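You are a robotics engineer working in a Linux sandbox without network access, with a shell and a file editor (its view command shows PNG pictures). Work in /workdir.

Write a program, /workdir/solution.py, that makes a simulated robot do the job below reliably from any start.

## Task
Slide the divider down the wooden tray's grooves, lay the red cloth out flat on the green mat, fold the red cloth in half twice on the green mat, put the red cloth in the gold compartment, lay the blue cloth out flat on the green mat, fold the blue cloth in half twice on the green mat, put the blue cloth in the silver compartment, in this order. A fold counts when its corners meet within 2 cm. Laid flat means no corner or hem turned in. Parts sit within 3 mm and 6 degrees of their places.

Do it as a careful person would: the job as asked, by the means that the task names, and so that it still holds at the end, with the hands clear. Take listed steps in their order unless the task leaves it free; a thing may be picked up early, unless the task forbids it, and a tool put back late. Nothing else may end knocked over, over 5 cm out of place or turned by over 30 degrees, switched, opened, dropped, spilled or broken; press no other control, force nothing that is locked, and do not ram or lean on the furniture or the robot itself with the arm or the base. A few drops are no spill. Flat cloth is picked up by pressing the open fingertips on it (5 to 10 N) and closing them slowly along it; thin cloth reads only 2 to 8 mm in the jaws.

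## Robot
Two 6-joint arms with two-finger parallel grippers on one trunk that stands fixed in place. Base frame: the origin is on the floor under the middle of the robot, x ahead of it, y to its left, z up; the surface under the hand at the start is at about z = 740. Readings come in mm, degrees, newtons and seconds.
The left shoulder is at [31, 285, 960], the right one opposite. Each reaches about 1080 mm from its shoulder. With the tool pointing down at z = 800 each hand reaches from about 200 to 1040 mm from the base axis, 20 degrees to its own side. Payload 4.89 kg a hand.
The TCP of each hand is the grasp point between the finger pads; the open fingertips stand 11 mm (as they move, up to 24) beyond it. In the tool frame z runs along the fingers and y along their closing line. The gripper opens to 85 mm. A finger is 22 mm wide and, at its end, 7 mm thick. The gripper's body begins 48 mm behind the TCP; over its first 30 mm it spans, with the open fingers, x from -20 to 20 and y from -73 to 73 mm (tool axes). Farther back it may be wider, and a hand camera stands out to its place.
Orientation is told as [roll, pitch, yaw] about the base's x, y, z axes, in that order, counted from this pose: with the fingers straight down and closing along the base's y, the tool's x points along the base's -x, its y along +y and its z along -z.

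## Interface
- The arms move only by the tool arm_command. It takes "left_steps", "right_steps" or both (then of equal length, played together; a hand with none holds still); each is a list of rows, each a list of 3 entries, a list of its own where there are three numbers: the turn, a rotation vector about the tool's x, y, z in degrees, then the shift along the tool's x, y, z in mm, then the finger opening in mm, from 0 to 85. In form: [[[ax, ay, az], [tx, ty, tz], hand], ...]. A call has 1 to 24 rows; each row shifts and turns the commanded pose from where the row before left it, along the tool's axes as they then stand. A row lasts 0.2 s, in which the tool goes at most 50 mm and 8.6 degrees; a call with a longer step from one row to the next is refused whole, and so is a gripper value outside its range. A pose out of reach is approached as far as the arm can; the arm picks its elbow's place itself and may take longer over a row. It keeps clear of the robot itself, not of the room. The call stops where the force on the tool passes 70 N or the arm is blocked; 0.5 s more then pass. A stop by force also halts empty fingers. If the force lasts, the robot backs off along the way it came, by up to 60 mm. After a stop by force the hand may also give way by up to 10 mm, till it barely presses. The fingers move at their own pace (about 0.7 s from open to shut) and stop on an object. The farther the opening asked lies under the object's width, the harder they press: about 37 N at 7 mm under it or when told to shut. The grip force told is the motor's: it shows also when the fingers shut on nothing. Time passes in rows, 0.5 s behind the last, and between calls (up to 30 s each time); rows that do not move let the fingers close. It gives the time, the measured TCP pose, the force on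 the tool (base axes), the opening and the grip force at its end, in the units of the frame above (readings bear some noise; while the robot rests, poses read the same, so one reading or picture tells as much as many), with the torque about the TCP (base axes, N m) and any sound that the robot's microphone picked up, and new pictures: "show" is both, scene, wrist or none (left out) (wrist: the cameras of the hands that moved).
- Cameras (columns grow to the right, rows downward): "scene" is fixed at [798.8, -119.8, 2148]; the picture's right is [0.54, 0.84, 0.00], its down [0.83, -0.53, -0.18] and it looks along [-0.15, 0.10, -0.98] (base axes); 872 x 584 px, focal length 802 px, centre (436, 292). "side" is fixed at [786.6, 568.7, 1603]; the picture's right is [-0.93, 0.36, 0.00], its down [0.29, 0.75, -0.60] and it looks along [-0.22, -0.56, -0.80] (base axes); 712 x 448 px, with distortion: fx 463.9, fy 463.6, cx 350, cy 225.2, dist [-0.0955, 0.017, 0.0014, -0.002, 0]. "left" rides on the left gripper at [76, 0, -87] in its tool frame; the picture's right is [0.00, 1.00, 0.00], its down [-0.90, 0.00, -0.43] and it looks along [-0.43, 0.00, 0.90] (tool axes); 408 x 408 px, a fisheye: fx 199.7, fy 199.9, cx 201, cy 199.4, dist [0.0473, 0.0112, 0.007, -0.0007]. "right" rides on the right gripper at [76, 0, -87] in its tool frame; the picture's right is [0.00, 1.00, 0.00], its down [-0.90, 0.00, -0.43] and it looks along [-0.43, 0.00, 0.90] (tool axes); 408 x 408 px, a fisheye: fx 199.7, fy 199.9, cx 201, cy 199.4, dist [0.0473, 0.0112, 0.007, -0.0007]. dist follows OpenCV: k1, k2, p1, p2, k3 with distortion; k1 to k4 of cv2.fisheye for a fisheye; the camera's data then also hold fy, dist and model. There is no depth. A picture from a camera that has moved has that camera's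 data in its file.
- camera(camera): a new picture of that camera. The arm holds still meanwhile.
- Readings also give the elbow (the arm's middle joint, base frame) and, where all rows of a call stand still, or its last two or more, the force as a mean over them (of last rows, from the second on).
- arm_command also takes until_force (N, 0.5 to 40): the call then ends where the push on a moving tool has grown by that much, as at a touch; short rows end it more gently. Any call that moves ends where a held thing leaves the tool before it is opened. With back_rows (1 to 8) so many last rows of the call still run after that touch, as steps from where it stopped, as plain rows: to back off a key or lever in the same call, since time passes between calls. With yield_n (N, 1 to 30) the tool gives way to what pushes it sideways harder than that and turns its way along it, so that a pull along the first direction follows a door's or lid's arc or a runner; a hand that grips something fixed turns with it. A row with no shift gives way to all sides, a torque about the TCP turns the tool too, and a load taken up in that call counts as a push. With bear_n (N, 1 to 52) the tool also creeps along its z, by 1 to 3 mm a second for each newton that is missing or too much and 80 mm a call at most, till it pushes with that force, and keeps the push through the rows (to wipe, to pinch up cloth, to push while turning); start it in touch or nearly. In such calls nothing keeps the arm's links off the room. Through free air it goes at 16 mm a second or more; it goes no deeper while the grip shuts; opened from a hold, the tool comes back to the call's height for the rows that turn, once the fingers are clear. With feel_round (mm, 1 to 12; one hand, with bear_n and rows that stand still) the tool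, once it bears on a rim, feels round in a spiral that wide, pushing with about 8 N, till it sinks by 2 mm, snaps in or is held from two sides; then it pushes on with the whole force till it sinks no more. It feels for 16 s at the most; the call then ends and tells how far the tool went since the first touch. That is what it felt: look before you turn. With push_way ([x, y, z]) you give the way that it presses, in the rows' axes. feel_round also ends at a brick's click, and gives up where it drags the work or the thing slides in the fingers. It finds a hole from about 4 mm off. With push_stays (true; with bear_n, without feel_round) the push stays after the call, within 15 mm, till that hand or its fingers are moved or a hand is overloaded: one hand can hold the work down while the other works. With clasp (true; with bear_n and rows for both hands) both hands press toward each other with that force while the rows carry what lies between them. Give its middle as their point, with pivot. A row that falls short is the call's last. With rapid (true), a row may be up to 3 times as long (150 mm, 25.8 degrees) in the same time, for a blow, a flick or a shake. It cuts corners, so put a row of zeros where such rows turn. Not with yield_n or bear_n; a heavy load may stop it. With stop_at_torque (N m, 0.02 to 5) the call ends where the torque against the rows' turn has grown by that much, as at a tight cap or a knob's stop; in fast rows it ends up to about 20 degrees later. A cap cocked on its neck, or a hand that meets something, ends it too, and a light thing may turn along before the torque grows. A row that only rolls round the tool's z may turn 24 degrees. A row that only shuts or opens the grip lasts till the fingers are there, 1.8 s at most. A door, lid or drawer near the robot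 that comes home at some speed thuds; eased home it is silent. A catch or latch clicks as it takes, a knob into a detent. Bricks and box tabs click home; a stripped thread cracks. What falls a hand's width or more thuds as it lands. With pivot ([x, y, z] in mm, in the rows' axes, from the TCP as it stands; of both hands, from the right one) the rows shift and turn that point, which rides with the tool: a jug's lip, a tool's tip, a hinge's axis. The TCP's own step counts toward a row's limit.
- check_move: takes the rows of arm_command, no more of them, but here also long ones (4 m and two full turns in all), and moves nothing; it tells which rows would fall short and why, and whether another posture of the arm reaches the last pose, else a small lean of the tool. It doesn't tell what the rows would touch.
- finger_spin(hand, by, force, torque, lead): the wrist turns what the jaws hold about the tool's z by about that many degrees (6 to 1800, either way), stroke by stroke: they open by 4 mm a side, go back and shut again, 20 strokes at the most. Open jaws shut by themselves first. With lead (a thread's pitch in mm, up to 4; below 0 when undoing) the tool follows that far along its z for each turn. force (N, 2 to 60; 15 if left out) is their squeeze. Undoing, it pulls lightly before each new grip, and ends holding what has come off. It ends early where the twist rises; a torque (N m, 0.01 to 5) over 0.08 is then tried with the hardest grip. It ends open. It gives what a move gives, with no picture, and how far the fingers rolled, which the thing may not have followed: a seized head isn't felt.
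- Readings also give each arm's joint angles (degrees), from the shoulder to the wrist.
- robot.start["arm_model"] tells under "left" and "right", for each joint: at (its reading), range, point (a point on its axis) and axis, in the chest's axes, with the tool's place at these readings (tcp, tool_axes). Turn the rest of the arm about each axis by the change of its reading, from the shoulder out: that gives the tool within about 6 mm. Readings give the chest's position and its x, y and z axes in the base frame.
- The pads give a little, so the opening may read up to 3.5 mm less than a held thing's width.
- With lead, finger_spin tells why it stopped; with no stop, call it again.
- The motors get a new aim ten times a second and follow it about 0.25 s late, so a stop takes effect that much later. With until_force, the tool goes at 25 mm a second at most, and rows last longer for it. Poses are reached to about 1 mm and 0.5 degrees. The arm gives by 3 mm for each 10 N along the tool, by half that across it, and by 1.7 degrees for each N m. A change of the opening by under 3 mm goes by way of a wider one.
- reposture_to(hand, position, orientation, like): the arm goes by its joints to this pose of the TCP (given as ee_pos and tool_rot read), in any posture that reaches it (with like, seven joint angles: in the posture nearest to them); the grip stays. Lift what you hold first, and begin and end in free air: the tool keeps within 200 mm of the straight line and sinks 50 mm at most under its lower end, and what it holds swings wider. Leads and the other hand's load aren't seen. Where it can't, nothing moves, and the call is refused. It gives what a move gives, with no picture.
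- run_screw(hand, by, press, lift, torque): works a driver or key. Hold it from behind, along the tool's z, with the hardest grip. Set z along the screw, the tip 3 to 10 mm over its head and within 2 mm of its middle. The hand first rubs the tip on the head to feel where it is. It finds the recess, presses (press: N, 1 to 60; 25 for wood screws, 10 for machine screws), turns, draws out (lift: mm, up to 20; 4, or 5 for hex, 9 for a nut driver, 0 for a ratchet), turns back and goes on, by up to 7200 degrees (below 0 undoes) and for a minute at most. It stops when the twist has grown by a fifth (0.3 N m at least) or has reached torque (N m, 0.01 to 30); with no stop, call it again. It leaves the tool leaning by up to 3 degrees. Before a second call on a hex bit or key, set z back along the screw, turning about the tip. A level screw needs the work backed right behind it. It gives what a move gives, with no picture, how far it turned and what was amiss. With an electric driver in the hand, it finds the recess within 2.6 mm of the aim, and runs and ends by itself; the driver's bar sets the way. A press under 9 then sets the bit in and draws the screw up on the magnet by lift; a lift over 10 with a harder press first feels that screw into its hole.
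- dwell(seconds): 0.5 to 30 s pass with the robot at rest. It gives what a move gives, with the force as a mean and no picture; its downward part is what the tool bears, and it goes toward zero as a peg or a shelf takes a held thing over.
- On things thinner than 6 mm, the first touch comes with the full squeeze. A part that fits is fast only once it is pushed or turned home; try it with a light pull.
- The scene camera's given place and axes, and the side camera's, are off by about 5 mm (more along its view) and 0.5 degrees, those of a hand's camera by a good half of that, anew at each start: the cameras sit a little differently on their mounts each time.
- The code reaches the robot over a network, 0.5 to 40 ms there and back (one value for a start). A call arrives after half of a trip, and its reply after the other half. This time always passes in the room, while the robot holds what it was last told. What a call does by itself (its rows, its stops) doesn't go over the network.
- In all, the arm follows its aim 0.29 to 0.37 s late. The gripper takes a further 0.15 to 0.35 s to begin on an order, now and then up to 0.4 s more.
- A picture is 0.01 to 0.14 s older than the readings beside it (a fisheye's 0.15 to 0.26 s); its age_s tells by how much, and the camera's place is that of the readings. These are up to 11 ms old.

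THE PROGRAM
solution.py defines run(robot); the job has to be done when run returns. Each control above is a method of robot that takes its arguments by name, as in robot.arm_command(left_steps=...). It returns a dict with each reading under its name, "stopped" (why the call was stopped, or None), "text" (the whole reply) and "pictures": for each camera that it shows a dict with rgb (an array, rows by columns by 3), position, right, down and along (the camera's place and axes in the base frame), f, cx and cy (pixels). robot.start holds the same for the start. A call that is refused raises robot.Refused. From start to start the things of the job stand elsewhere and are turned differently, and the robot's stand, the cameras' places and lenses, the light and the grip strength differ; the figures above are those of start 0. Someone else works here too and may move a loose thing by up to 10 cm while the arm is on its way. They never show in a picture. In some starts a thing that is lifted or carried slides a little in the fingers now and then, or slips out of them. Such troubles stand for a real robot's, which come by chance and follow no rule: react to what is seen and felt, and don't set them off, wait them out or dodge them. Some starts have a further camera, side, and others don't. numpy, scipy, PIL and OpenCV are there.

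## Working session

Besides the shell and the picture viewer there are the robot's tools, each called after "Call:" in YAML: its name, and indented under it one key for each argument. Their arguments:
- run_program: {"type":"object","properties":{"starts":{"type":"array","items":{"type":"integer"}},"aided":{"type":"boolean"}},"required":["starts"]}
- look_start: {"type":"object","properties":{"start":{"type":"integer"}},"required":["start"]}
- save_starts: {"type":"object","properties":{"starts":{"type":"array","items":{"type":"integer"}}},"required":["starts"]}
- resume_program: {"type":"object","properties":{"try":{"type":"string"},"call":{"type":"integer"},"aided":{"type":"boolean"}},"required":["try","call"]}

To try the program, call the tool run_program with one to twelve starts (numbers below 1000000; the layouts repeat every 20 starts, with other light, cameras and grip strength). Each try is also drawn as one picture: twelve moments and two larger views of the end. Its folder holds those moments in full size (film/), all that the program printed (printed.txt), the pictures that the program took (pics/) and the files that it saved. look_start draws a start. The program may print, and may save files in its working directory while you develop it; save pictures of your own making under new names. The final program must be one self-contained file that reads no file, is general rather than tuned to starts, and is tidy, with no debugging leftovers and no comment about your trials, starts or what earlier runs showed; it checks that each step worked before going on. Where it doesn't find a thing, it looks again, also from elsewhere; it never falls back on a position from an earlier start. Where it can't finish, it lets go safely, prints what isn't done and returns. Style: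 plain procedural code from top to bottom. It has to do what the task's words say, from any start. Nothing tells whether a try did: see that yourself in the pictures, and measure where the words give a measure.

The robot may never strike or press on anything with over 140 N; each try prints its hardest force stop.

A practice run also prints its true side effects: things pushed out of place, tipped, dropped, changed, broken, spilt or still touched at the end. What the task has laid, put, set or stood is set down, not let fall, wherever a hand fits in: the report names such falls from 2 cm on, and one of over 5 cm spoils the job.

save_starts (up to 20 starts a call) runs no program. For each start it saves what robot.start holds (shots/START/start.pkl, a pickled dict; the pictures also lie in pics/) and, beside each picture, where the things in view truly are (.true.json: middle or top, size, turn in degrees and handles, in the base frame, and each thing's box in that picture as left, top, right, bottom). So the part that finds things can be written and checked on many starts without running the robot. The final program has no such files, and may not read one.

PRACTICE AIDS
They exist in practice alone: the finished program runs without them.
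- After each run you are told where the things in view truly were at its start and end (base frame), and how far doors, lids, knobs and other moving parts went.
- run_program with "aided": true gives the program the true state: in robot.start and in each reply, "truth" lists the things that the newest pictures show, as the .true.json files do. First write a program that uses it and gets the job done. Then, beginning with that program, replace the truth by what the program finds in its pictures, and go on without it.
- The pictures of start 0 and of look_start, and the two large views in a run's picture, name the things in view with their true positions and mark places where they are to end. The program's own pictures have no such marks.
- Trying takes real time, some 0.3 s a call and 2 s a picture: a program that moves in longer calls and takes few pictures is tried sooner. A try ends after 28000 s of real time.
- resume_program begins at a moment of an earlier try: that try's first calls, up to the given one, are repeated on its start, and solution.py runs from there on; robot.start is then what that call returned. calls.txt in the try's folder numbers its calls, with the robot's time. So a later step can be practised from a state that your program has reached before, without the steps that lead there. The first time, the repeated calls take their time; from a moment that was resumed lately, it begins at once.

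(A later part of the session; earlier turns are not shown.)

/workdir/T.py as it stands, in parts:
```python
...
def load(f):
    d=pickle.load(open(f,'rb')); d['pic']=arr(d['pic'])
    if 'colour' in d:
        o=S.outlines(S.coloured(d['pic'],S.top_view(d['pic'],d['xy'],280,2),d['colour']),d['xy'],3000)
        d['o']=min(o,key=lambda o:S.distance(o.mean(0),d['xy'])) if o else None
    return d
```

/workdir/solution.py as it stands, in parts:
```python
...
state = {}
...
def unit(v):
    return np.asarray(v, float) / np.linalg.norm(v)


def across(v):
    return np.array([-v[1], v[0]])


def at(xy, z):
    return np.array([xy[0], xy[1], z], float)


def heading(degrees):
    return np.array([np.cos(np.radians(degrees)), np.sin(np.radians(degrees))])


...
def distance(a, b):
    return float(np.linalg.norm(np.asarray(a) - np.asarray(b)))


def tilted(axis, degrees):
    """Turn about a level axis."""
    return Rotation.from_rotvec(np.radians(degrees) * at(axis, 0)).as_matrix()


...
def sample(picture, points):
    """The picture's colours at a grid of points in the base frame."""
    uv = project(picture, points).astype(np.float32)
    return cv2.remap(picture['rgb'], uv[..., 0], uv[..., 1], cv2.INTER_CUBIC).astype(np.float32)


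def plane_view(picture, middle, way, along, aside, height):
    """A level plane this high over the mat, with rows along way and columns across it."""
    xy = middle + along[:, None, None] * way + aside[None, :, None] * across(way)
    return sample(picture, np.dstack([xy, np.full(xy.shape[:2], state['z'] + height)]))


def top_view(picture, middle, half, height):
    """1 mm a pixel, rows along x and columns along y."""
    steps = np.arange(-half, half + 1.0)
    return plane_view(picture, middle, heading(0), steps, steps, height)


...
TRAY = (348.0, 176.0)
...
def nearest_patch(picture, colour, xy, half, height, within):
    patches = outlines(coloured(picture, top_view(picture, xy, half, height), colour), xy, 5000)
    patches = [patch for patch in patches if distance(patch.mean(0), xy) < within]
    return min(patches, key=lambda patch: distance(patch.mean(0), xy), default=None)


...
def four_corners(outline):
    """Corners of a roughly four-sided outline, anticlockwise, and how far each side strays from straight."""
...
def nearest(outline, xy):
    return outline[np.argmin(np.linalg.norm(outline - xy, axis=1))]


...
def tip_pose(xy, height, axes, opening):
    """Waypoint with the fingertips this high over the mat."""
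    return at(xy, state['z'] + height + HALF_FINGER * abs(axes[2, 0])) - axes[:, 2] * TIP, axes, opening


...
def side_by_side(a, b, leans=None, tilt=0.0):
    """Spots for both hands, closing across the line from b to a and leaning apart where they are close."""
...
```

```bash
cd /workdir; cat src/e17.py; cat mock.py; cat fl.py; cat fo.py; cat gs.py; cat sq.py; cat tg.py; nproc; free -g
```

```text
def run(robot):
    begin(robot)
    state.update(z=741.0, mat=np.array([614.0, 15.0]), tray=(np.array([614.0, 330.0]), heading(0)), missed=[], dropped=np.zeros(2), tries=0)
    h = 'right'
    outline = look_at_cloth('red', np.array([553.0, -291.0]), 170)
    shake_out(*best_grip(outline, find_corners(outline)))
    outline = look_at_cloth('red', state['mat'])
    corners = sorted(find_corners(outline), key=lambda c: c['doubt'])
    def G(): return (opening_of(h), state['reply'][h + '_gripper_force'])
    for k, (last, order) in enumerate([(6, 1.7), (6, 2.1), (6, 2.6), (9, 2.1), (10, 0), (6, 3.0), (10, 0)]):
        c = corners[k % 2]
        xy = c['tip'] + c['into'] * 40
        if not touch({h: (xy, down(wrap(angle_of(c['into']) + 90, 180, 30)))}, 34, 7): continue
        stages = [*np.linspace(34, last, round((34 - last) / 5.5) + 1)[1:]]
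        move({h: [(None, None, s) for s in stages]}, bear_n=7); a = G()
        move({h: [(None, None, order)]}, bear_n=7); b = G()
        move({h: [shifted(h, z=20)]}, rest=2); d = G()
        log('TEST', last, order, a, b, d)
        move({h: [shifted(h, z=-20)]})
        state['grip'][h] = 0
        iron_out([h], 34)
    let_go()
"""Kinematic stand-in: catches coding errors only. usage: mock.py start pkl..."""
import sys,os,pickle,json,glob,numpy as np,inspect,importlib.util,shutil
from scipy.spatial.transform import Rotation as Rot
F=np.diag([-1.,1,-1])
class Refused(Exception): pass
class Robot:
    Refused=Refused
    def __init__(s,k,files):
        s.start=pickle.load(open(f'/workdir/shots/{k}/start.pkl','rb')); s.files=files; s.t=0
        j=json.load(open(glob.glob(f'/workdir/shots/{k}/pics/*scene.true.json')[0]))
        s.start['truth']=j if isinstance(j,list) else j.get('things',j)
        s.p={h:np.array(s.start[h+'_ee_pos']) for h in('left','right')}; s.R={h:F.copy() for h in s.p}; s.g={h:85. for h in s.p}; s.last=s.start['pictures']['left']
    def reply(s):
        r=dict(clock=s.t,stopped=None,text='',pictures={})
        for h in s.p:
            r.update({h+'_ee_pos':s.p[h].tolist(),h+'_tool_rot':Rot.from_matrix(s.R[h]@F).as_euler('xyz',degrees=True).tolist(),h+'_opening':max(s.g[h],1.8),h+'_gripper_force':40.,h+'_wrist_force':[0,0,7],h+'_moment':[0,0,0]})
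        return r
    def arm_command(s,left_steps=None,right_steps=None,**kw):
        assert not(left_steps and right_steps) or len(left_steps)==len(right_steps)
        for h,rows in(('left',left_steps),('right',right_steps)):
            assert rows is None or 0<len(rows)<=24
            for w,t,g in rows or []:
                k=3 if kw.get('rapid') else 1
                assert np.linalg.norm(w)<=8.6*k and np.linalg.norm(t)<=50*k and 0<=g<=85,(w,t,g)
                json.dumps([w,t,g,kw])
                s.p[h]=s.p[h]+s.R[h]@t; s.R[h]=s.R[h]@Rot.from_rotvec(np.radians(w)).as_matrix(); s.g[h]=g
                if s.p[h][2]<755 and 'until_force' not in kw: print('LOW',h,s.p[h])
        s.t+=.2*len(left_steps or right_steps)+.5
        names=[f.function for f in inspect.stack()[:4]]
        r=s.reply()
        if 'feel_mat' in names and 'until_force' in kw: s.p['left'][2]=763.5; r=s.reply(); r['stopped']='force'
        if kw.get('until_force')==12: s.p['left'][2]+=6; r=s.reply(); r['stopped']='force'
        return r
    def check_move(s,**kw): return dict(text='all rows can be reached',stopped=None)
    def dwell(s,seconds): return s.reply()
    def camera(s,camera):
        names=[f.function for f in inspect.stack()[:6]]
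        if camera in('scene','side'): return dict(pictures={camera:s.start['pictures'][camera]},text='',stopped=None)
        if any(n.startswith('look_at_cloth') for n in names) and s.files: s.last=pickle.load(open(s.files.pop(0),'rb'))['pic']
        else:
            for n,f in (('search','s01_search_mat_in'),('locate_tray','s03_tray'),('pick_divider','s07_divider'),('insert_divider','s08_hover'),('divider_seated','s09_final')):
                if n in names: s.last=pickle.load(open(f'/workdir/runs/011_start0/{f}.pkl','rb'))['pic']; break
        return dict(pictures={camera:dict(s.last)},text='',stopped=None)
files=[os.path.abspath(f) for f in sys.argv[2:]]
shutil.rmtree('/tmp/mock',ignore_errors=True); os.makedirs('/tmp/mock'); os.chdir('/tmp/mock')
spec=importlib.util.spec_from_file_location('sol','/workdir/solution.py'); m=importlib.util.module_from_spec(spec); spec.loader.exec_module(m)
pk=m.pack; m.pack=lambda c,sd: pk(os.environ.get('COLOUR',c),sd)
m.run(Robot(int(sys.argv[1]),files))
if os.path.exists('log.txt'): print(''.join(l[:170].rstrip()+'\n' for l in open('log.txt') if ' move ' not in l))
import glob,re,sys
for f in sorted(glob.glob(f'runs/{sys.argv[1]}/log.txt'),key=lambda d:int(d.split('start')[1].split('/')[0].split('_')[0])):
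    out=[]
    for l in open(f):
        w=l.split()
        if len(w)<2: continue
        if w[1]=='LOOK': n=w[2]; top=float(w[-1])-741 if 'top' in l else 0
        if w[1]=='LOOK' and not w[3].startswith(('it','pile')): out.append('<%s>'%w[3])
        if w[1]=='FLAW': out.append('%s:%s'%(n,('c%.0f'%(100*float(w[3])) if w[2]=='99' else 'F%.0f/%.0f/t%.0f'%(float(w[2]),100*float(w[3]),top))))
        if w[1]=='HEM': out.append('shake' if w[2]=='None' else 'lay')
        if w[1]=='ROUND': out[-1]='round' if out[-1]=='lay' else out[-1]+' round'
        if w[1] in('SMOOTH','WIPE','STRETCH'): out.append(w[1].lower()+(w[2].split('.')[0] if w[1]=='SMOOTH' else ''))
    print(f.split('start')[1].split('/')[0],' '.join(out))
import sys,glob,re
for d in sorted(glob.glob('runs/'+sys.argv[1]),key=lambda d:int(d.split('start')[1].split('_')[0])):
    L=open(d+'/log.txt').read().splitlines(); on=False; out=''
    for i,l in enumerate(L):
        w=l.split()
        if len(w)<2: continue
        if w[1]=='VARIANT' and w[2]=='shift1': on=True; out+='\n  t%s'%w[0]
        if w[1]=='LOOK' and w[3].startswith('it'): on=False
        if not on: continue
        if w[1]=='VARIANT': out+=' %s=%s'%(w[2],w[3])
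        if w[1]=='PINCH': out+=' P'+l.split('PINCH')[1].split('] [')[0]+']'
        if 'EXTRA' in l: out+=' !'+l.split('EXTRA')[1][:60]
        if w[1]=='LOOK':
            m=next((x for x in L[i+1:i+5] if 'MEASURES' in x),'')
            mm=re.search(r'MEASURES (\S+) (\S+) stray (\[.*?\]) blunt (\[.*?\]) askew (\S+)',m)
            if w[3]!='again': out+=' <%s:%s'%(w[3],w[2])+(' %sx%s s%.0f b%.0f a%.0f'%(mm[1],mm[2],max(eval(mm[3])),max(eval(mm[4])),float(mm[5])) if mm else '')+'>'
    print(d[5:],out)
import glob,re,sys,collections,numpy as np
H=collections.defaultdict(collections.Counter); SQ=[]
for run in sys.argv[1:]:
  for f in glob.glob(f'runs/{run}_*/log.txt'):
    L=open(f).read().splitlines(); cov=0; kind='?'; var={}
    for i,l in enumerate(L):
        w=l.split()
        if len(w)<2: continue
        if w[1]=='FLAW': cov=float(w[3])
        if w[1]=='HEM': kind='shake' if w[2]=='None' else 'lay'
        if w[1]=='VARIANT':
            var[w[2]]=w[3]
            if w[2] in('shift1','opening1'): kind='fold1'
            if w[2]=='opening2': kind='fold2'
            if w[2]=='opening3': kind='stow'
        if w[1]=='SQUEEZE': SQ.append(l[7:])
        if w[1]=='MOMENT': op=[float(x) for x in re.findall(r' o([\d.-]+) g',L[i-1])]
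        if w[1]=='PINCH' and '[' in l:
            os_=eval(re.search(r'\[.*?\]',l)[0])
            for o,o0 in zip(os_,op):
                r='miss' if o<0.8 else 'one' if o<1.45 else 'strut' if o>5.5 else 'ok'
                H[(kind,'flat' if cov>0.7 else 'heap',int(round(o0/7)*7))][r]+=1
                for k in ('last','shut','press'):
                    if k in var: H[(k,var[k],0)][r]+=1
for k in sorted(H,key=str): print(k,dict(H[k]))
print(len(SQ),SQ[:6])
import sys,glob,cv2,numpy as np
# sq.py run starts size cols [lo hi]: sequences wrapped
run,starts,size,cols=sys.argv[1],sys.argv[2].split(','),int(sys.argv[3]),int(sys.argv[4])
lo=int(sys.argv[5]) if len(sys.argv)>5 else 0; hi=int(sys.argv[6]) if len(sys.argv)>6 else 999
ims=[]
for s in starts:
    fs=sorted(glob.glob(f'runs/{run}_start{s}/v*.png'),key=lambda f:int(f.split('/v')[-1][:-4]))[lo:hi]
    for f in fs:
        im=cv2.resize(cv2.imread(f)[65:-85,75:-75],(size,size),interpolation=cv2.INTER_AREA)
        cv2.putText(im,s+':'+f.split('/v')[-1][:-4],(2,size-5),0,0.45,(0,255,255),1); ims.append(im)
    while len(ims)%cols: ims.append(np.zeros((size,size,3),np.uint8))
cv2.imwrite('pics/a.png',np.vstack([np.hstack(ims[i:i+cols]) for i in range(0,len(ims),cols)]))
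import sys,glob,cv2,numpy as np,re
# tg.py run tag size cols [half] [filter regex on MEASURES width lo,hi]
run,tag,size,cols=sys.argv[1],sys.argv[2],int(sys.argv[3]),int(sys.argv[4]); half=int(sys.argv[5]) if len(sys.argv)>5 else 170
lo,hi=[float(x) for x in sys.argv[6].split(',')] if len(sys.argv)>6 else (0,999)
ims=[]
for d in sorted(glob.glob(f'runs/{run}'),key=lambda d:int(d.split('start')[1].split('_')[0])):
    L=open(d+'/log.txt').read().splitlines()
    for i,l in enumerate(L):
        w=l.split()
        if len(w)>3 and w[1]=='LOOK' and re.match(tag,w[3]):
            m=L[i+1].split('MEASURES')[1] if i+1<len(L) and 'MEASURES' in L[i+1] else ''
            if m and not lo<float(m.split()[0])<hi: continue
            im=cv2.imread(d+'/v%02d.png'%int(w[2]))[280-half:280+half,280-half:280+half]
            im=(255*(im/255.)**0.8).astype(np.uint8)
            im=cv2.resize(im,(size,size),interpolation=cv2.INTER_AREA if size<2*half else cv2.INTER_CUBIC)
            name=d.split('start')[1]+':'+w[2]
            cv2.putText(im,name,(2,size-6),0,0.55,(0,255,255),2); ims.append(im)
            print(name,w[3],m,'top',w[-1] if 'top' in l else '')
while len(ims)%cols: ims.append(np.zeros_like(ims[0]))
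cv2.imwrite('pics/a.png',np.vstack([np.hstack(ims[i:i+cols]) for i in range(0,len(ims),cols)]))
2
               total        used        free      shared  buff/cache   available
Mem:               3           0           3           0           0           3
Swap:              0           0           0
```

```bash
cd /workdir; python3 - <<'E'
import pickle,numpy as np
s=pickle.load(open('shots/0/start.pkl','rb'))
m=s['arm_model']['right']
print(m.keys() if isinstance(m,dict) else type(m))
print(m)
E
grep -h "out of reach" runs/016_*/log.txt | cut -c1-600 | head -8
```

```text
dict_keys(['at', 'range', 'point', 'axis', 'slides', 'tcp', 'tool_axes'])
{'at': [-8.86, 19.74, 0.0, 81.48, 101.22, 90.0, -8.86], 'range': [[-170.0, 170.0], [-95.0, 112.0], [0.0, 0.0], [2.0, 164.0], [-66.0, 273.0], [-170.0, 170.0], [-175.0, 175.0]], 'point': [[60.0, -420.0, 0.0], [81.3, -283.6, 0.0], [81.3, -283.6, 0.0], [202.9, -435.2, 400.0], [582.8, -494.4, 323.7], [602.4, -368.9, 323.7], [701.2, -384.3, 223.7]], 'axis': [[0.0, 0.0, 1.0], [0.154, 0.9881, 0.0], [0.0, 0.0, 0.0], [0.154, 0.9881, 0.0], [-0.154, -0.9881, 0.0], [-0.9881, 0.154, 0.0], [0.0, 0.0, -1.0]], 'slides': [False, False, False, False, False, False, False], 'tcp': [701.2, -384.3, 81.7], 'tool_axes': [[-1.0, 0.0, 0.0], [0.0, 1.0, 0.0], [0.0, 0.0, -1.0]]}
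 476.1 move 14 real 18 | l e[-11, -29, -4] p[749.7, 360.0, 930.4] r[3, -11, -91] f[-2, -13, 0] o2.3 g30 | r e[-18, -39, -4] p[741.7, 232.7, 930.6] r[-4, -10, 90] f[1, 13, 0] o2.1 g30 EXTRA right hand out of reach, approached as far as the arm can: row 11 (row 11: joint 3 at its end (1 is at the shoulder); short by 18.0 mm and 0.0 degrees)
 477.0 move 17 real 9 | l e[90, -24, 137] p[753.1, 365.1, 920.3] r[3, -11, -91] f[-2, -16, 1] o2.3 g30 | r e[79, -35, 142] p[741.6, 236.7, 925.0] r[-4, -11, 90] f[3, 17, 0] o2.1 g30 EXTRA right hand out of reach, approached as far as the arm can: row 1 (row 1: joint 3 at its end (1 is at the shoulder); short by 8.0 mm and 0.0 degrees)
 479.6 move 10 real 12 | l e[-1, 3, -44] p[730.0, 368.3, 996.7] r[3, -10, -91] f[0, 0, 0] o21.6 g0 | r e[0, -6, -55] p[720.0, 231.0, 989.9] r[-4, -10, 90] f[0, 0, 0] o22.6 g0 EXTRA right hand out of reach, approached as far as the arm can: row 9 (row 9: joint 3 at its end (1 is at the shoulder); short by 10.0 mm and 0.0 degrees)
```

```bash
cd /workdir; python3 - <<'E'
import pickle,numpy as np
for k in (0,5,11):
  s=pickle.load(open(f'shots/{k}/start.pkl','rb'))
  for h in ('left','right'):
    m=s['arm_model'][h]; print(h,m['point'],m['tcp'],m['axis'][1],s['chest position'])
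E
cat > reach.py <<'E'
import numpy as np
def margin(h,p,R):
    base=np.array([60,420 if h=='left' else -420,960.]); P=p-242*R[:,2]-base
    d=np.hypot(*P[:2]); off=134*(1 if h=='right' else -1)
    a=np.arctan2(P[1],P[0])-np.arcsin(off/d); rad=np.array([np.cos(a),np.sin(a),0]); ax=np.array([-np.sin(a),np.cos(a),0])
    x5=np.cross(R[:,2],ax); x5/=np.linalg.norm(x5); x5*=np.sign(x5@rad)
    W=P-100*x5
    return 817-np.hypot(W@rad,W[2])
if __name__=='__main__':
    from scipy.spatial.transform import Rotation as Rot
    F=np.diag([-1.,1,-1])
    for p,r in (([741.7,232.7,930.6],[-4,-10,90]),([741.6,236.7,925],[-4,-11,90]),([720,231,989.9],[-4,-10,90])):
        print(margin('right',np.array(p),Rot.from_euler('xyz',r,degrees=True).as_matrix()@F))
E
python3 reach.py
```

```text
left [[60.0, 420.0, 0.0], [31.1, 285.1, 0.0], [31.1, 285.1, 0.0], [102.7, 403.7, 422.6], [459.0, 327.3, 278.1], [432.4, 203.1, 278.1], [530.2, 182.1, 178.1]] [530.1, 182.1, 36.0] [0.2096, 0.9778, 0.0] [-0.1, 0.1, 960.0]
right [[60.0, -420.0, 0.0], [81.3, -283.6, 0.0], [81.3, -283.6, 0.0], [202.9, -435.2, 400.0], [582.8, -494.4, 323.7], [602.4, -368.9, 323.7], [701.2, -384.3, 223.7]] [701.2, -384.3, 81.7] [0.154, 0.9881, 0.0] [-0.1, 0.1, 960.0]
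left [[60.0, 420.0, 0.0], [34.0, 284.5, 0.0], [34.0, 284.5, 0.0], [81.6, 408.7, 424.4], [451.7, 337.6, 316.5], [427.7, 212.9, 316.5], [525.9, 194.0, 216.5]] [525.9, 194.0, 74.5] [0.1888, 0.982, 0.0] [-0.0, -0.0, 959.9]
right [[60.0, -420.0, 0.0], [65.5, -282.1, 0.0], [65.5, -282.1, 0.0], [92.8, -414.3, 423.7], [466.0, -429.1, 304.6], [471.0, -302.2, 304.6], [570.9, -306.1, 204.6]] [570.9, -306.1, 62.6] [0.0395, 0.9992, 0.0] [-0.0, -0.0, 959.9]
left [[60.0, 420.0, 0.0], [21.8, 287.4, 0.0], [21.8, 287.4, 0.0], [107.9, 398.9, 421.8], [481.4, 291.4, 370.4], [446.2, 169.3, 370.4], [542.4, 141.6, 270.4]] [542.4, 141.6, 128.4] [0.2767, 0.9609, 0.0] [0.0, 0.0, 959.9]
right [[60.0, -420.0, 0.0], [55.8, -282.1, 0.0], [55.8, -282.1, 0.0], [159.9, -410.0, 413.0], [542.8, -398.4, 329.6], [538.9, -271.5, 329.6], [638.9, -268.4, 229.6]] [638.9, -268.4, 87.5] [-0.0302, 0.9995, 0.0] [0.0, 0.0, 959.9]
-0.07947771882925281
1.6359318660360032
0.35224435229451956
```

```bash
cd /workdir; cat > /tmp/t.py <<'E'
import sys; sys.path.insert(0,'/workdir')
import numpy as np, importlib.util
from reach import margin
spec=importlib.util.spec_from_file_location('sol','/workdir/solution.py'); m=importlib.util.module_from_spec(spec); spec.loader.exec_module(m)
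m.state['z']=741.
for lean in (10,18):
  spots,turn=m.side_by_side(np.array([600,60.]),np.array([600,-35.]),(10,lean),0)
  for x,hgt in ((699,166),(761,166),(814,166),(769,114),(761,109),(734,85),(704,55)):
    out=[]
    for tilt in (0,-10,-20,-30):
        axes=m.tilted(m.heading(90),tilt)@spots['right'][1]
        p,R,_=m.tip_pose(np.array([x,282.]),hgt,axes,0)
        out.append(round(margin('right',p,R)))
    print(lean,x,hgt,out)
E
python3 /tmp/t.py
```

```text
10 699 166 [-14, 19, 49, 75]
10 761 166 [-58, -24, 8, 35]
10 814 166 [-96, -61, -29, 0]
10 769 114 [-53, -19, 11, 37]
10 761 109 [-46, -13, 17, 43]
10 734 85 [-23, 9, 38, 62]
10 704 55 [2, 33, 61, 83]
18 699 166 [14, 45, 73, 98]
18 761 166 [-31, 1, 31, 57]
18 814 166 [-71, -38, -7, 20]
18 769 114 [-27, 5, 33, 58]
18 761 109 [-21, 11, 40, 63]
18 734 85 [3, 34, 61, 83]
18 704 55 [28, 58, 83, 104]
```

```bash
cd /workdir; for d in runs/015_start*; do echo $d $(grep -h -E " (HELD|DIVIDER) " $d/log.txt | cut -c1-170 | tr '\n' ';'); done | cut -c1-700; ls runs/015_start0; cat runs/015_start0/printed.txt | head -30
```

```text
runs/015_start0 31.4 DIVIDER None None [[853.0, 51.0, 767.0], -119.0]; 33.3 DIVIDER [853.0, 50.9] -118.7 [[853.0, 51.0, 767.0], -119.0]; 46.1 HELD 0.0 [[759.0, 138.0, 744.0], -117.0, 90] [[614.0, 330.0, 760.0], -90.0, 0]; 56.7 DIVIDER None None [[759.0, 138.0, 744.0], -117.0]; 66.6 DIVIDER None None [[759.0, 138.0, 744.0], -117.0]; 76.7 DIVIDER None None [[759.0, 138.0, 744.0], -117.0]; 86.2 DIVIDER None None [[759.0, 138.0, 744.0], -117.0]; 95.5 DIVIDER None None [[759.0, 138.0, 744.0], -117.0]; 104.7 DIVIDER None None [[759.0, 138.0, 744.0], -117.0]; 114.3 DIVIDER None None [[759.0, 138.0, 744.0], -117.0]; 124.0 DIVIDER None None [[759.0, 138.0, 744.0], -117.0]; 135.7 DIVIDER None None [[7
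runs/015_start1 29.6 DIVIDER [839.5, 78.3] -72.5 [[840.0, 78.0, 767.0], -72.0]; 30.9 DIVIDER [839.4, 78.6] -72.6 [[840.0, 78.0, 767.0], -72.0]; 42.3 HELD 4.8 [[589.0, 333.0, 823.0], -90.0, 0] [[614.0, 330.0, 760.0], -90.0, 0];
runs/015_start10 31.0 DIVIDER [853.8, 76.6] -104.6 [[855.0, 76.0, 767.0], -104.0]; 32.3 DIVIDER [854.2, 76.2] -104.1 [[855.0, 76.0, 767.0], -104.0]; 44.2 HELD 5.0 [[589.0, 330.0, 824.0], -90.0, 0] [[614.0, 330.0, 760.0], -90.0, 0];
runs/015_start13 31.8 DIVIDER [840.3, 27.2] -107.8 [[841.0, 27.0, 767.0], -107.0]; 33.3 DIVIDER [840.4, 27.4] -107.4 [[841.0, 27.0, 767.0], -107.0]; 45.8 HELD 4.9 [[586.0, 330.0, 826.0], -90.0, 0] [[614.0, 330.0, 760.0], -90.0, 0];
runs/015_start2 29.4 DIVIDER [829.6, 70.8] -84.8 [[830.0, 71.0, 767.0], -85.0]; 30.7 DIVIDER [830.0, 71.1] -84.7 [[830.0, 71.0, 767.0], -85.0]; 42.4 HELD 5.0 [[590.0, 333.0, 826.0], -90.0, 0] [[614.0, 330.0, 760.0], -90.0, 0];
runs/015_start3 30.4 DIVIDER [840.8, 114.8] -68.7 [[841.0, 115.0, 767.0], -69.0]; 31.7 DIVIDER [841.1, 114.7] -68.8 [[841.0, 115.0, 767.0], -69.0]; 43.2 HELD 4.8 [[590.0, 333.0, 825.0], -90.0, 0] [[614.0, 330.0, 760.0], -90.0, 0];
runs/015_start4 30.1 DIVIDER [835.5, 176.1] -102.1 [[835.0, 177.0, 767.0], -103.0]; 31.5 DIVIDER [834.8, 176.6] -103.3 [[835.0, 177.0, 767.0], -103.0]; 42.7 HELD 4.7 [[590.0, 333.0, 825.0], -90.0, 1] [[614.0, 330.0, 760.0], -90.0, 0];
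runs/015_start5 31.2 DIVIDER None None [[850.0, 134.0, 767.0], -117.0]; 33.1 DIVIDER [849.7, 133.5] -116.6 [[850.0, 134.0, 767.0], -117.0]; 44.6 HELD 5.0 [[589.0, 329.0, 826.0], -90.0, 0] [[614.0, 330.0, 760.0], -90.0, 0];
runs/015_start6 29.9 DIVIDER [834.3, -4.7] -74.2 [[836.0, -5.0, 767.0], -74.0]; 31.2 DIVIDER [834.8, -4.6] -74.4 [[836.0, -5.0, 767.0], -74.0]; 43.2 HELD 4.7 [[589.0, 331.0, 824.0], -90.0, 0] [[614.0, 330.0, 760.0], -90.0, 0];
runs/015_start7 31.1 DIVIDER [860.2, 138.2] -70.4 [[860.0, 138.0, 767.0], -70.0]; 42.5 HELD 4.7 [[588.0, 332.0, 824.0], -90.0, 0] [[614.0, 330.0, 760.0], -90.0, 0];
runs/015_start8 28.8 DIVIDER [862.1, 191.4] -64.9 [[862.0, 191.0, 767.0], -64.0]; 30.1 DIVIDER [862.0, 191.3] -64.4 [[862.0, 191.0, 767.0], -64.0]; 41.7 HELD 4.6 [[592.0, 330.0, 825.0], -90.0, 0] [[614.0, 330.0, 760.0], -90.0, 0];
runs/015_start9 31.0 DIVIDER [842.3, 94.9] -97.6 [[843.0, 95.0, 767.0], -98.0]; 32.5 DIVIDER [842.4, 94.6] -97.6 [[843.0, 95.0, 767.0], -98.0]; 45.0 HELD 0.0 [[657.0, 264.0, 777.0], -99.0, 93] [[614.0, 330.0, 760.0], -90.0, 0];
c01_flipped_left.png
c02_flipped_right.png
calls.txt
film
film.png
log.txt
pics
printed.txt
s01_search_mat_in.pkl
s02_search_tray_in.pkl
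s03_tray.pkl
s04_search_divider_in.pkl
s05_divider.pkl
s06_divider.pkl
s07_hover.pkl
s08_search_divider_in.pkl
s09_divider.pkl
s10_search_divider_in.pkl
s11_divider.pkl
s12_search_divider_in.pkl
s13_divider.pkl
s14_search_divider_in.pkl
s15_divider.pkl
s16_search_divider_in.pkl
s17_divider.pkl
s18_search_divider_in.pkl
s19_divider.pkl
s20_search_divider_in.pkl
s21_divider.pkl
s22_search_divider_in.pkl
s23_divider.pkl
s24_search_divider_in.pkl
s25_divider.pkl
s26_search_divider_in.pkl
s27_divider.pkl
s28_search_divider_in.pkl
s29_divider.pkl
s30_search_divider_in.pkl
s31_divider.pkl
s32_search_divider_in.pkl
s33_divider.pkl
s34_search_divider_in.pkl
s35_divider.pkl
s36_search_divider_in.pkl
s37_divider.pkl
s38_search_divider_in.pkl
s39_divider.pkl
s40_search_cloth_in.pkl
solution.py
v01.pkl
v01.png
v02.pkl
v02.png
v03.pkl
v03.png
v04.pkl
v04.png
v05.pkl
v05.png
v06.pkl
v06.png
v07.pkl
v07.png
v08.pkl
v08.png
v09.pkl
v09.png
v10.pkl
v10.png
v11.pkl
v11.png
v12.pkl
v12.png
v13.pkl
v13.png
Not done: folding the red cloth and putting it in the gold compartment
Not done: folding the blue cloth and putting it in the silver compartment
```

```bash
cd /workdir; ls runs/015_start9/s0*.pkl runs/015_start9/s1[0-2]*.pkl; ls -d runs/*start12; cat > /tmp/t.py <<'E'
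import sys; sys.path.insert(0,'/workdir')
import numpy as np, importlib.util,pickle,cv2,glob
spec=importlib.util.spec_from_file_location('sol','/workdir/solution.py'); m=importlib.util.module_from_spec(spec); spec.loader.exec_module(m)
m.state['z']=741.
ims=[]
for f in ['runs/015_start0/s04*','runs/015_start0/s08*','runs/015_start0/s09*','runs/015_start9/s07*','runs/015_start9/s08*','runs/015_start9/s09*']:
    g=glob.glob(f)[0]; d=pickle.load(open(g,'rb')); p=d['pic']
    im=m.top_view(p,np.array([700,200.]),200,10)[:,:,::-1].astype(np.uint8).copy()
    cv2.putText(im,g[5:],(2,15),0,0.45,(0,255,255),1); ims.append(im)
cv2.imwrite('pics/a.png',np.vstack([np.hstack(ims[:3]),np.hstack(ims[3:])]))
E
python3 /tmp/t.py
```

```text
runs/015_start9/s01_search_mat_in.pkl
runs/015_start9/s02_search_tray_in.pkl
runs/015_start9/s03_tray.pkl
runs/015_start9/s04_search_divider_in.pkl
runs/015_start9/s05_divider.pkl
runs/015_start9/s06_divider.pkl
runs/015_start9/s07_hover.pkl
runs/015_start9/s08_search_divider_in.pkl
runs/015_start9/s09_search_divider_in.pkl
runs/015_start9/s10_search_divider_in.pkl
runs/015_start9/s11_search_divider_in.pkl
runs/015_start9/s12_search_divider_in.pkl
runs/012_start12
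```

View /workdir/pics/a.png

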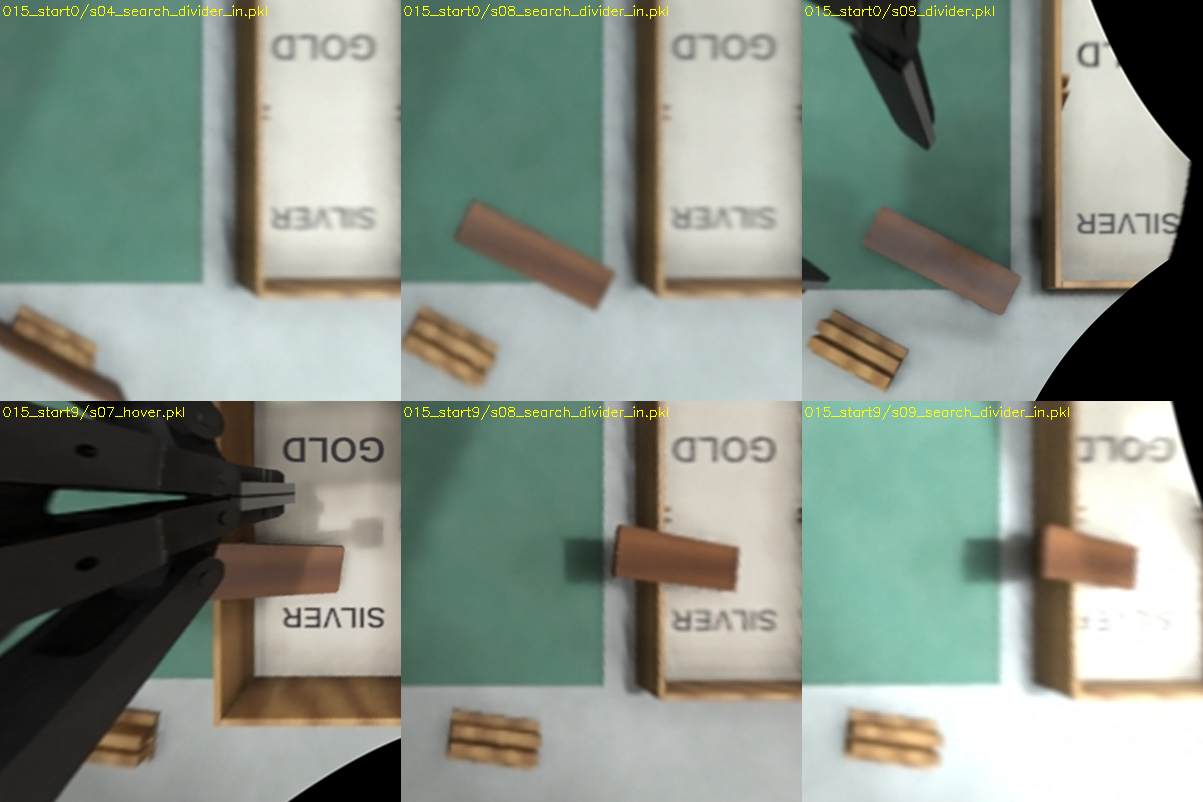

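```bash
cd /workdir; cat > /tmp/t.py <<'E'
import sys; sys.path.insert(0,'/workdir')
import numpy as np, importlib.util,pickle,cv2,glob
spec=importlib.util.spec_from_file_location('sol','/workdir/solution.py'); m=importlib.util.module_from_spec(spec); spec.loader.exec_module(m)
m.state['z']=741.
def st(c,p):
    c=c.reshape(-1,3)*p['balance']; r,g,b=c.T
    h=(g-b)/np.maximum(r-b,1); s=(r-b)/(r+g+b+25)
    return 'h %s s %s v %.0f'%(np.round(np.percentile(h,[5,50,95]),2),np.round(np.percentile(s,[5,50,95]),2),np.median(r))
for g in sorted(glob.glob('runs/015_start*/s04*')+glob.glob('runs/015_start[09]/s0[789]*')+glob.glob('runs/015_start[09]/s1[01]*')):
    d=pickle.load(open(g,'rb')); p=d['pic']; T={t['name']:t for t in d['truth']}
    out=g[5:24]
    t=T.get('dark divider')
    if t:
        c=np.array(t['centre'],float); w=m.heading(t['yaw'])
        if t['tilt']<45: pts=c+np.linspace(-60,60,30)[:,None,None]*m.at(w,0)+np.linspace(5,18,5)[None,:,None]*np.array([0,0,1.])
        else: pts=c+np.linspace(-30,30,30)[:,None,None]*m.at(w,0)+np.linspace(-12,12,5)[None,:,None]*m.at(m.across(w),0)
        out+=' DIV '+st(m.sample(p,pts),p)
    pts=np.array([[[x,242,z] for z in (752,760,768)] for x in range(460,600,4)],float)
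    out+=' TRAY '+st(m.sample(p,pts),p)
    pts=np.array([[[x,y,755] for y in (-300,-291,-280)] for x in range(535,570,4)],float)
    out+=' RED '+st(m.sample(p,pts),p)
    print(out)
E
python3 /tmp/t.py; grep -h -E " (HELD|DIVIDER) " runs/012_start12/log.txt | head -4
```

```text
015_start0/s04_sear DIV h [0.32 0.37 0.41] s [0.1  0.16 0.21] v 98 TRAY h [0.48 0.51 0.55] s [0.16 0.17 0.19] v 73 RED h [-0.02 -0.    0.03] s [0.25 0.27 0.33] v 112
015_start0/s07_hove DIV h [0.07 0.38 0.81] s [0.01 0.02 0.22] v 50 TRAY h [-0.32  0.47  0.61] s [-0.    0.2   0.22] v 77 RED h [-1.22  0.55  1.1 ] s [-0.01  0.    0.03] v 15
015_start0/s08_sear DIV h [0.24 0.28 0.33] s [0.13 0.14 0.17] v 112 TRAY h [0.47 0.51 0.54] s [0.16 0.17 0.19] v 67 RED h [-0.04 -0.01  0.02] s [0.25 0.27 0.33] v 100
015_start0/s09_divi DIV h [0.13 0.21 0.3 ] s [0.07 0.08 0.14] v 101 TRAY h [0.46 0.5  0.54] s [0.09 0.1  0.13] v 93 RED h [-0.23  0.63  1.46] s [-0.01  0.02  0.04] v 12
015_start0/s10_sear DIV h [0.24 0.3  0.34] s [0.13 0.14 0.17] v 119 TRAY h [0.48 0.51 0.56] s [0.15 0.17 0.19] v 71 RED h [-0.02 -0.    0.01] s [0.25 0.26 0.31] v 107
015_start0/s11_divi DIV h [0.12 0.21 0.31] s [0.07 0.08 0.14] v 92 TRAY h [0.45 0.5  0.55] s [0.09 0.11 0.13] v 84 RED h [0.02 0.75 1.65] s [0.01 0.02 0.03] v 10
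015_start1/s04_sear DIV h [0.34 0.39 0.44] s [0.1  0.2  0.25] v 77 TRAY h [0.48 0.51 0.55] s [0.15 0.17 0.18] v 69 RED h [-0.03  0.    0.05] s [0.24 0.27 0.34] v 98
015_start10/s04_sea DIV h [0.34 0.39 0.43] s [0.15 0.22 0.26] v 81 TRAY h [0.48 0.5  0.53] s [0.17 0.18 0.19] v 73 RED h [-0.01  0.01  0.05] s [0.25 0.27 0.36] v 113
015_start13/s04_sea DIV h [0.29 0.36 0.4 ] s [0.06 0.15 0.21] v 89 TRAY h [0.49 0.52 0.55] s [0.16 0.18 0.2 ] v 67 RED h [-0.02  0.    0.02] s [0.24 0.27 0.33] v 100
015_start2/s04_sear DIV h [0.33 0.38 0.43] s [0.1  0.18 0.23] v 95 TRAY h [0.48 0.51 0.53] s [0.16 0.18 0.2 ] v 84 RED h [-0.01  0.01  0.02] s [0.25 0.27 0.31] v 124
015_start3/s04_sear DIV h [0.33 0.4  0.45] s [0.1  0.2  0.25] v 72 TRAY h [0.5  0.53 0.57] s [0.16 0.18 0.19] v 67 RED h [-0.01  0.02  0.04] s [0.25 0.27 0.36] v 92
015_start4/s04_sear DIV h [0.35 0.4  0.43] s [0.16 0.21 0.24] v 88 TRAY h [0.48 0.51 0.55] s [0.17 0.19 0.22] v 73 RED h [-0.01  0.02  0.04] s [0.26 0.28 0.36] v 107
015_start5/s04_sear DIV h [0.33 0.37 0.41] s [0.13 0.2  0.22] v 97 TRAY h [0.46 0.5  0.53] s [0.16 0.18 0.23] v 72 RED h [-0.01  0.01  0.04] s [0.25 0.27 0.35] v 98
015_start6/s04_sear DIV h [0.33 0.39 0.43] s [0.08 0.2  0.28] v 71 TRAY h [0.48 0.52 0.56] s [0.18 0.19 0.2 ] v 60 RED h [-0.02  0.03  0.08] s [0.24 0.28 0.4 ] v 88
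015_start7/s04_sear DIV h [0.36 0.4  0.44] s [0.18 0.23 0.27] v 66 TRAY h [0.48 0.51 0.55] s [0.17 0.18 0.2 ] v 58 RED h [-0.01  0.02  0.06] s [0.23 0.28 0.45] v 93
015_start8/s04_sear DIV h [0.31 0.38 0.42] s [0.1  0.2  0.23] v 77 TRAY h [0.48 0.52 0.55] s [0.15 0.16 0.18] v 67 RED h [-0.02 -0.    0.01] s [0.25 0.27 0.33] v 100
015_start9/s04_sear DIV h [0.32 0.37 0.41] s [0.14 0.2  0.24] v 66 TRAY h [0.45 0.51 0.55] s [0.16 0.18 0.22] v 54 RED h [-0.02  0.01  0.04] s [0.26 0.28 0.35] v 78
015_start9/s07_hove DIV h [0.21 0.29 0.5 ] s [0.03 0.13 0.15] v 87 TRAY h [-0.08  0.45  0.5 ] s [0.01 0.22 0.24] v 64 RED h [0.28 0.51 1.  ] s [0.02 0.04 0.05] v 30
015_start9/s08_sear DIV h [0.31 0.35 0.38] s [0.21 0.23 0.24] v 112 TRAY h [0.46 0.5  0.53] s [0.16 0.17 0.22] v 60 RED h [-0.01  0.01  0.04] s [0.25 0.28 0.36] v 88
015_start9/s09_sear DIV h [0.32 0.35 0.38] s [0.19 0.2  0.22] v 158 TRAY h [0.49 0.52 0.54] s [0.17 0.18 0.19] v 88 RED h [-0.03 -0.01  0.01] s [0.25 0.26 0.29] v 121
015_start9/s10_sear DIV h [0.23 0.29 0.34] s [0.11 0.14 0.18] v 101 TRAY h [0.39 0.44 0.47] s [0.12 0.13 0.14] v 116 RED h [-0.01  0.    0.04] s [0.   0.17 0.32] v 10
015_start9/s11_sear DIV h [0.31 0.35 0.38] s [0.19 0.2  0.22] v 101 TRAY h [0.4  0.45 0.48] s [0.12 0.14 0.15] v 142 RED h [-0.03  0.    0.03] s [0.25 0.27 0.29] v 100
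  28.7 DIVIDER [816.1, 47.5] -88.7 [[817.0, 48.0, 767.0], -89.0]
  30.0 DIVIDER [816.4, 47.7] -88.7 [[817.0, 48.0, 767.0], -89.0]
  42.3 HELD 0.1 [[753.0, 126.0, 764.0], -90.0, 0] [[614.0, 330.0, 760.0], -90.0, 0]
  51.3 DIVIDER [752.7, 126.5] -89.8 [[753.0, 126.0, 764.0], -90.0]
```

```bash
cd /workdir; grep -h TEST runs/018_*/log.txt | sort -k3,4 | cut -c8-; python3 fl.py '016_*' | cut -c1-700
```

```text
TEST 10 0 [11.2, 3.3] [8.3, 15.8] [7.9, 15.9]
TEST 10 0 [10.4, 0.8] [2.5, 5.4] [2.0, 4.4]
TEST 10 0 [9.3, 4.3] [3.2, 36.7] [2.8, 36.3]
TEST 10 0 [8.7, 0.7] [2.3, 16.5] [2.3, 16.8]
TEST 10 0 [10.7, 3.7] [8.4, 13.2] [7.8, 12.4]
TEST 10 0 [5.8, 0.4] [2.1, 33.1] [2.1, 32.6]
TEST 10 0 [9.3, 4.6] [3.2, 36.5] [2.9, 36.4]
TEST 10 0 [10.2, 1.1] [2.1, 8.4] [2.1, 9.0]
TEST 6 1.7 [5.1, 1.0] [1.8, 3.1] [1.8, 9.9]
TEST 6 1.7 [6.0, 2.7] [2.6, 1.9] [2.6, 1.9]
TEST 6 1.7 [6.0, 6.5] [3.6, 9.0] [3.6, 8.5]
TEST 6 1.7 [5.5, 1.1] [1.8, 40.1] [1.8, 40.8]
TEST 6 2.1 [7.9, 8.2] [7.0, 15.4] [3.0, 2.4]
TEST 6 2.1 [5.1, 1.9] [3.3, 4.1] [3.3, 3.9]
TEST 6 2.1 [3.0, 21.5] [3.7, 9.1] [3.7, 7.6]
TEST 6 2.1 [5.9, 1.5] [2.1, 6.3] [2.1, 6.0]
TEST 6 2.6 [8.5, 9.9] [6.5, 13.0] [6.3, 10.9]
TEST 6 2.6 [6.0, 0.5] [2.8, 2.7] [2.4, 1.8]
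TEST 6 2.6 [9.5, 16.7] [9.5, 16.6] [2.8, 36.6]
TEST 6 2.6 [6.2, 1.0] [2.1, 22.2] [2.1, 22.5]
TEST 6 3.0 [5.8, 1.5] [4.0, 2.1] [3.7, 1.1]
TEST 6 3.0 [5.9, 2.0] [3.3, 0.8] [3.3, 1.1]
TEST 6 3.0 [6.0, 4.1] [2.6, 1.1] [2.6, 0.9]
TEST 6 3.0 [5.7, 2.9] [2.6, 0.1] [2.8, 0.8]
TEST 9 2.1 [9.0, 1.2] [3.3, 3.2] [3.3, 3.9]
TEST 9 2.1 [9.0, 1.4] [3.1, 3.1] [3.1, 3.2]
TEST 9 2.1 [7.7, 2.1] [2.5, 11.9] [2.1, 10.2]
TEST 9 2.1 [8.7, 1.6] [2.2, 8.4] [2.2, 7.8]
0 2:c20 shake 3:c51 round 4:c51 lay 5:c51 lay 6:c86 smooth70 7:F25/95/t19 lay 8:F37/90/t21 smooth75 9:F5/97/t12 <once> <after> <again> <stowed> 15:c24 shake 16:c37 shake 17:c38 shake 18:c44 lay 19:c51 lay 20:F21/89/t20 smooth53 21:F10/94/t13 lay
1 2:c20 shake 3:c35 shake 4:c47 lay 5:F29/92/t20 smooth75 6:F32/98/t11 round 7:F30/96/t12 lay 8:F30/91/t21 lay 9:F29/91/t23 lay 10:c88 smooth75 11:F33/98/t9 round 12:F33/96/t13 lay 13:c87 smooth75 14:F33/97/t11 lay 15:F30/88/t25 smooth75 16:F32/98/t12 round 17:F30/97/t13 lay 18:F28/90/t25 smooth75 19:F32/98/t13 lay 20:F30/95/t14 lay 21:F30/91/t25 smooth75 22:F31/98/t14 lay
2 2:c20 shake 3:c40 shake 4:c68 lay 5:c86 smooth63 6:F18/96/t27 lay 7:F18/94/t26 round 8:F24/93/t26 lay 9:c86 smooth75 10:F19/95/t12 lay 11:F18/90/t14 lay 12:F18/91/t15 round 13:F17/94/t14 lay 14:c86 round 15:F19/92/t14 lay 16:F18/93/t14 smooth75 17:F18/96/t9 lay 18:F18/92/t13 smooth75 19:F18/97/t9 lay 20:c85 smooth75
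3 2:c20 shake 3:c33 lay 4:c85 smooth54 5:F41/90/t19 lay 6:F7/96/t10 smooth75 7:F6/98/t9 <once> <after> <again> <stowed> 13:c24 shake 14:c42 lay 15:c44 lay 16:c45 lay 17:c48 lay 18:c63 shake 19:c46 lay
4 2:c20 shake 3:c38 shake 4:c45 lay 5:c64 round 6:c63 lay 7:c64 lay 8:c88 round 9:F32/92/t12 lay 10:F20/91/t21 smooth75 11:F7/98/t11 <once> <after> <again> <stowed> 17:c24 shake 18:c48 lay 19:c49 lay 20:c52 lay 21:c56 round
5 2:c19 shake 3:c31 shake 4:c36 lay 5:c53 lay 6:c74 lay 7:c74 lay 8:c73 lay 9:c69 lay 10:c65 lay 11:c65 shake 12:c30 shake 13:c31 shake 14:c19 shake 15:c25 lay
6 2:c20 shake 3:c43 lay 4:c84 smooth56 5:F29/91/t26 lay 6:F29/89/t21 smooth75 7:F5/99/t10 <once> <after> <again> <stowed> 13:c24 shake 15:c26 shake 16:c29 shake 17:c62 round 18:c62 lay 19:F22/90/t22 smooth75 20:F6/99/t11 <once> <after> <again> 24:c33 lay
7 2:c20 shake 3:c47 lay 4:c73 round 5:c72 lay 6:F11/94/t14 smooth75 7:F5/98/t11 <once> <after> <again> <stowed> 13:c25 shake 15:c26 shake 16:c28 lay 17:c28 lay 18:c34 lay 19:c64 lay 20:c87 smooth75 21:F28/96/t12 lay
8 2:c20 shake 3:c40 lay 4:c76 lay 5:F26/90/t19 smooth75 6:F8/97/t13 <once> <after> <again> <stowed> 12:c24 shake 13:c41 lay 14:c70 round 15:c69 lay 16:c87 smooth75 17:F8/100/t10 <once> <after> <again> <stowed> 23:c26 shake
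9 2:c19 shake 3:c42 lay 4:c52 lay 5:F8/96/t12 smooth75 6:F4/98/t11 <once> <after> <again> 10:c29 lay 11:c28 lay 12:c26 lay 13:c35 lay 14:c34 shake 15:c34 lay 16:c43 lay 17:c44 lay 18:c39 lay 19:c49 lay
10 2:c20 shake 3:c35 shake 4:c40 shake 5:c35 lay 6:c74 round 7:c79 lay 8:F24/89/t20 round 9:F30/89/t21 lay 10:c88 round 11:c81 lay 12:c86 lay 13:c88 smooth57 14:F14/96/t23 lay 15:F26/89/t23 smooth75 16:F13/98/t10 lay 17:c85 smooth75 18:F13/98/t12 round 19:F24/92/t19 lay
11 2:c20 shake 3:c38 lay 4:c81 smooth47 5:c85 lay 6:c76 lay 7:c81 smooth47 8:c86 lay 9:c82 round 10:c82 lay 11:c77 round 12:c81 lay 13:c74 lay 14:c76 lay 15:c73 lay 16:c76 lay 17:c76 lay 18:c84 smooth75 19:F12/94/t14 lay 20:c87 smooth75
```

```bash
cd /workdir; cat > /tmp/t.py <<'E'
import sys; sys.path.insert(0,'/workdir')
import numpy as np, importlib.util,pickle,cv2,glob
spec=importlib.util.spec_from_file_location('sol','/workdir/solution.py'); m=importlib.util.module_from_spec(spec); spec.loader.exec_module(m)
m.state['z']=741.; m.log=lambda *a:None
ims=[]
for s,ns in ((1,(6,7,11,14,16,19)),(2,(10,11,13,15,17,19)),(10,(8,9,14,16,18,19))):
  for n in ns:
    d=pickle.load(open(f'runs/016_start{s}/v{n:02d}.pkl','rb')); p=d['pic']
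    o=m.nearest_patch(p,d['colour'],d['xy'],280,2,120); C,_=m.four_corners(o)
    c=max(C,key=lambda c:m.distance(c,m.nearest(o,c))); into=m.unit(o.mean(0)-c)
    st=np.arange(-50,50,0.5)
    v=m.plane_view(p,c+into*45,into,st,st,2)[...,0]
    lo,hi=np.percentile(v[100:,60:140],[1,99]); v=np.clip((v-lo+12)/(hi-lo+24),0,1)*255
    im=cv2.cvtColor(v.astype(np.uint8),cv2.COLOR_GRAY2BGR); cv2.putText(im,f'{s}:{n}',(2,15),0,0.5,(0,255,255),1); ims.append(im)
cv2.imwrite('pics/a.png',np.vstack([np.hstack(ims[i:i+6]) for i in range(0,18,6)]))
E
python3 /tmp/t.py
```

```text
(no output)
```

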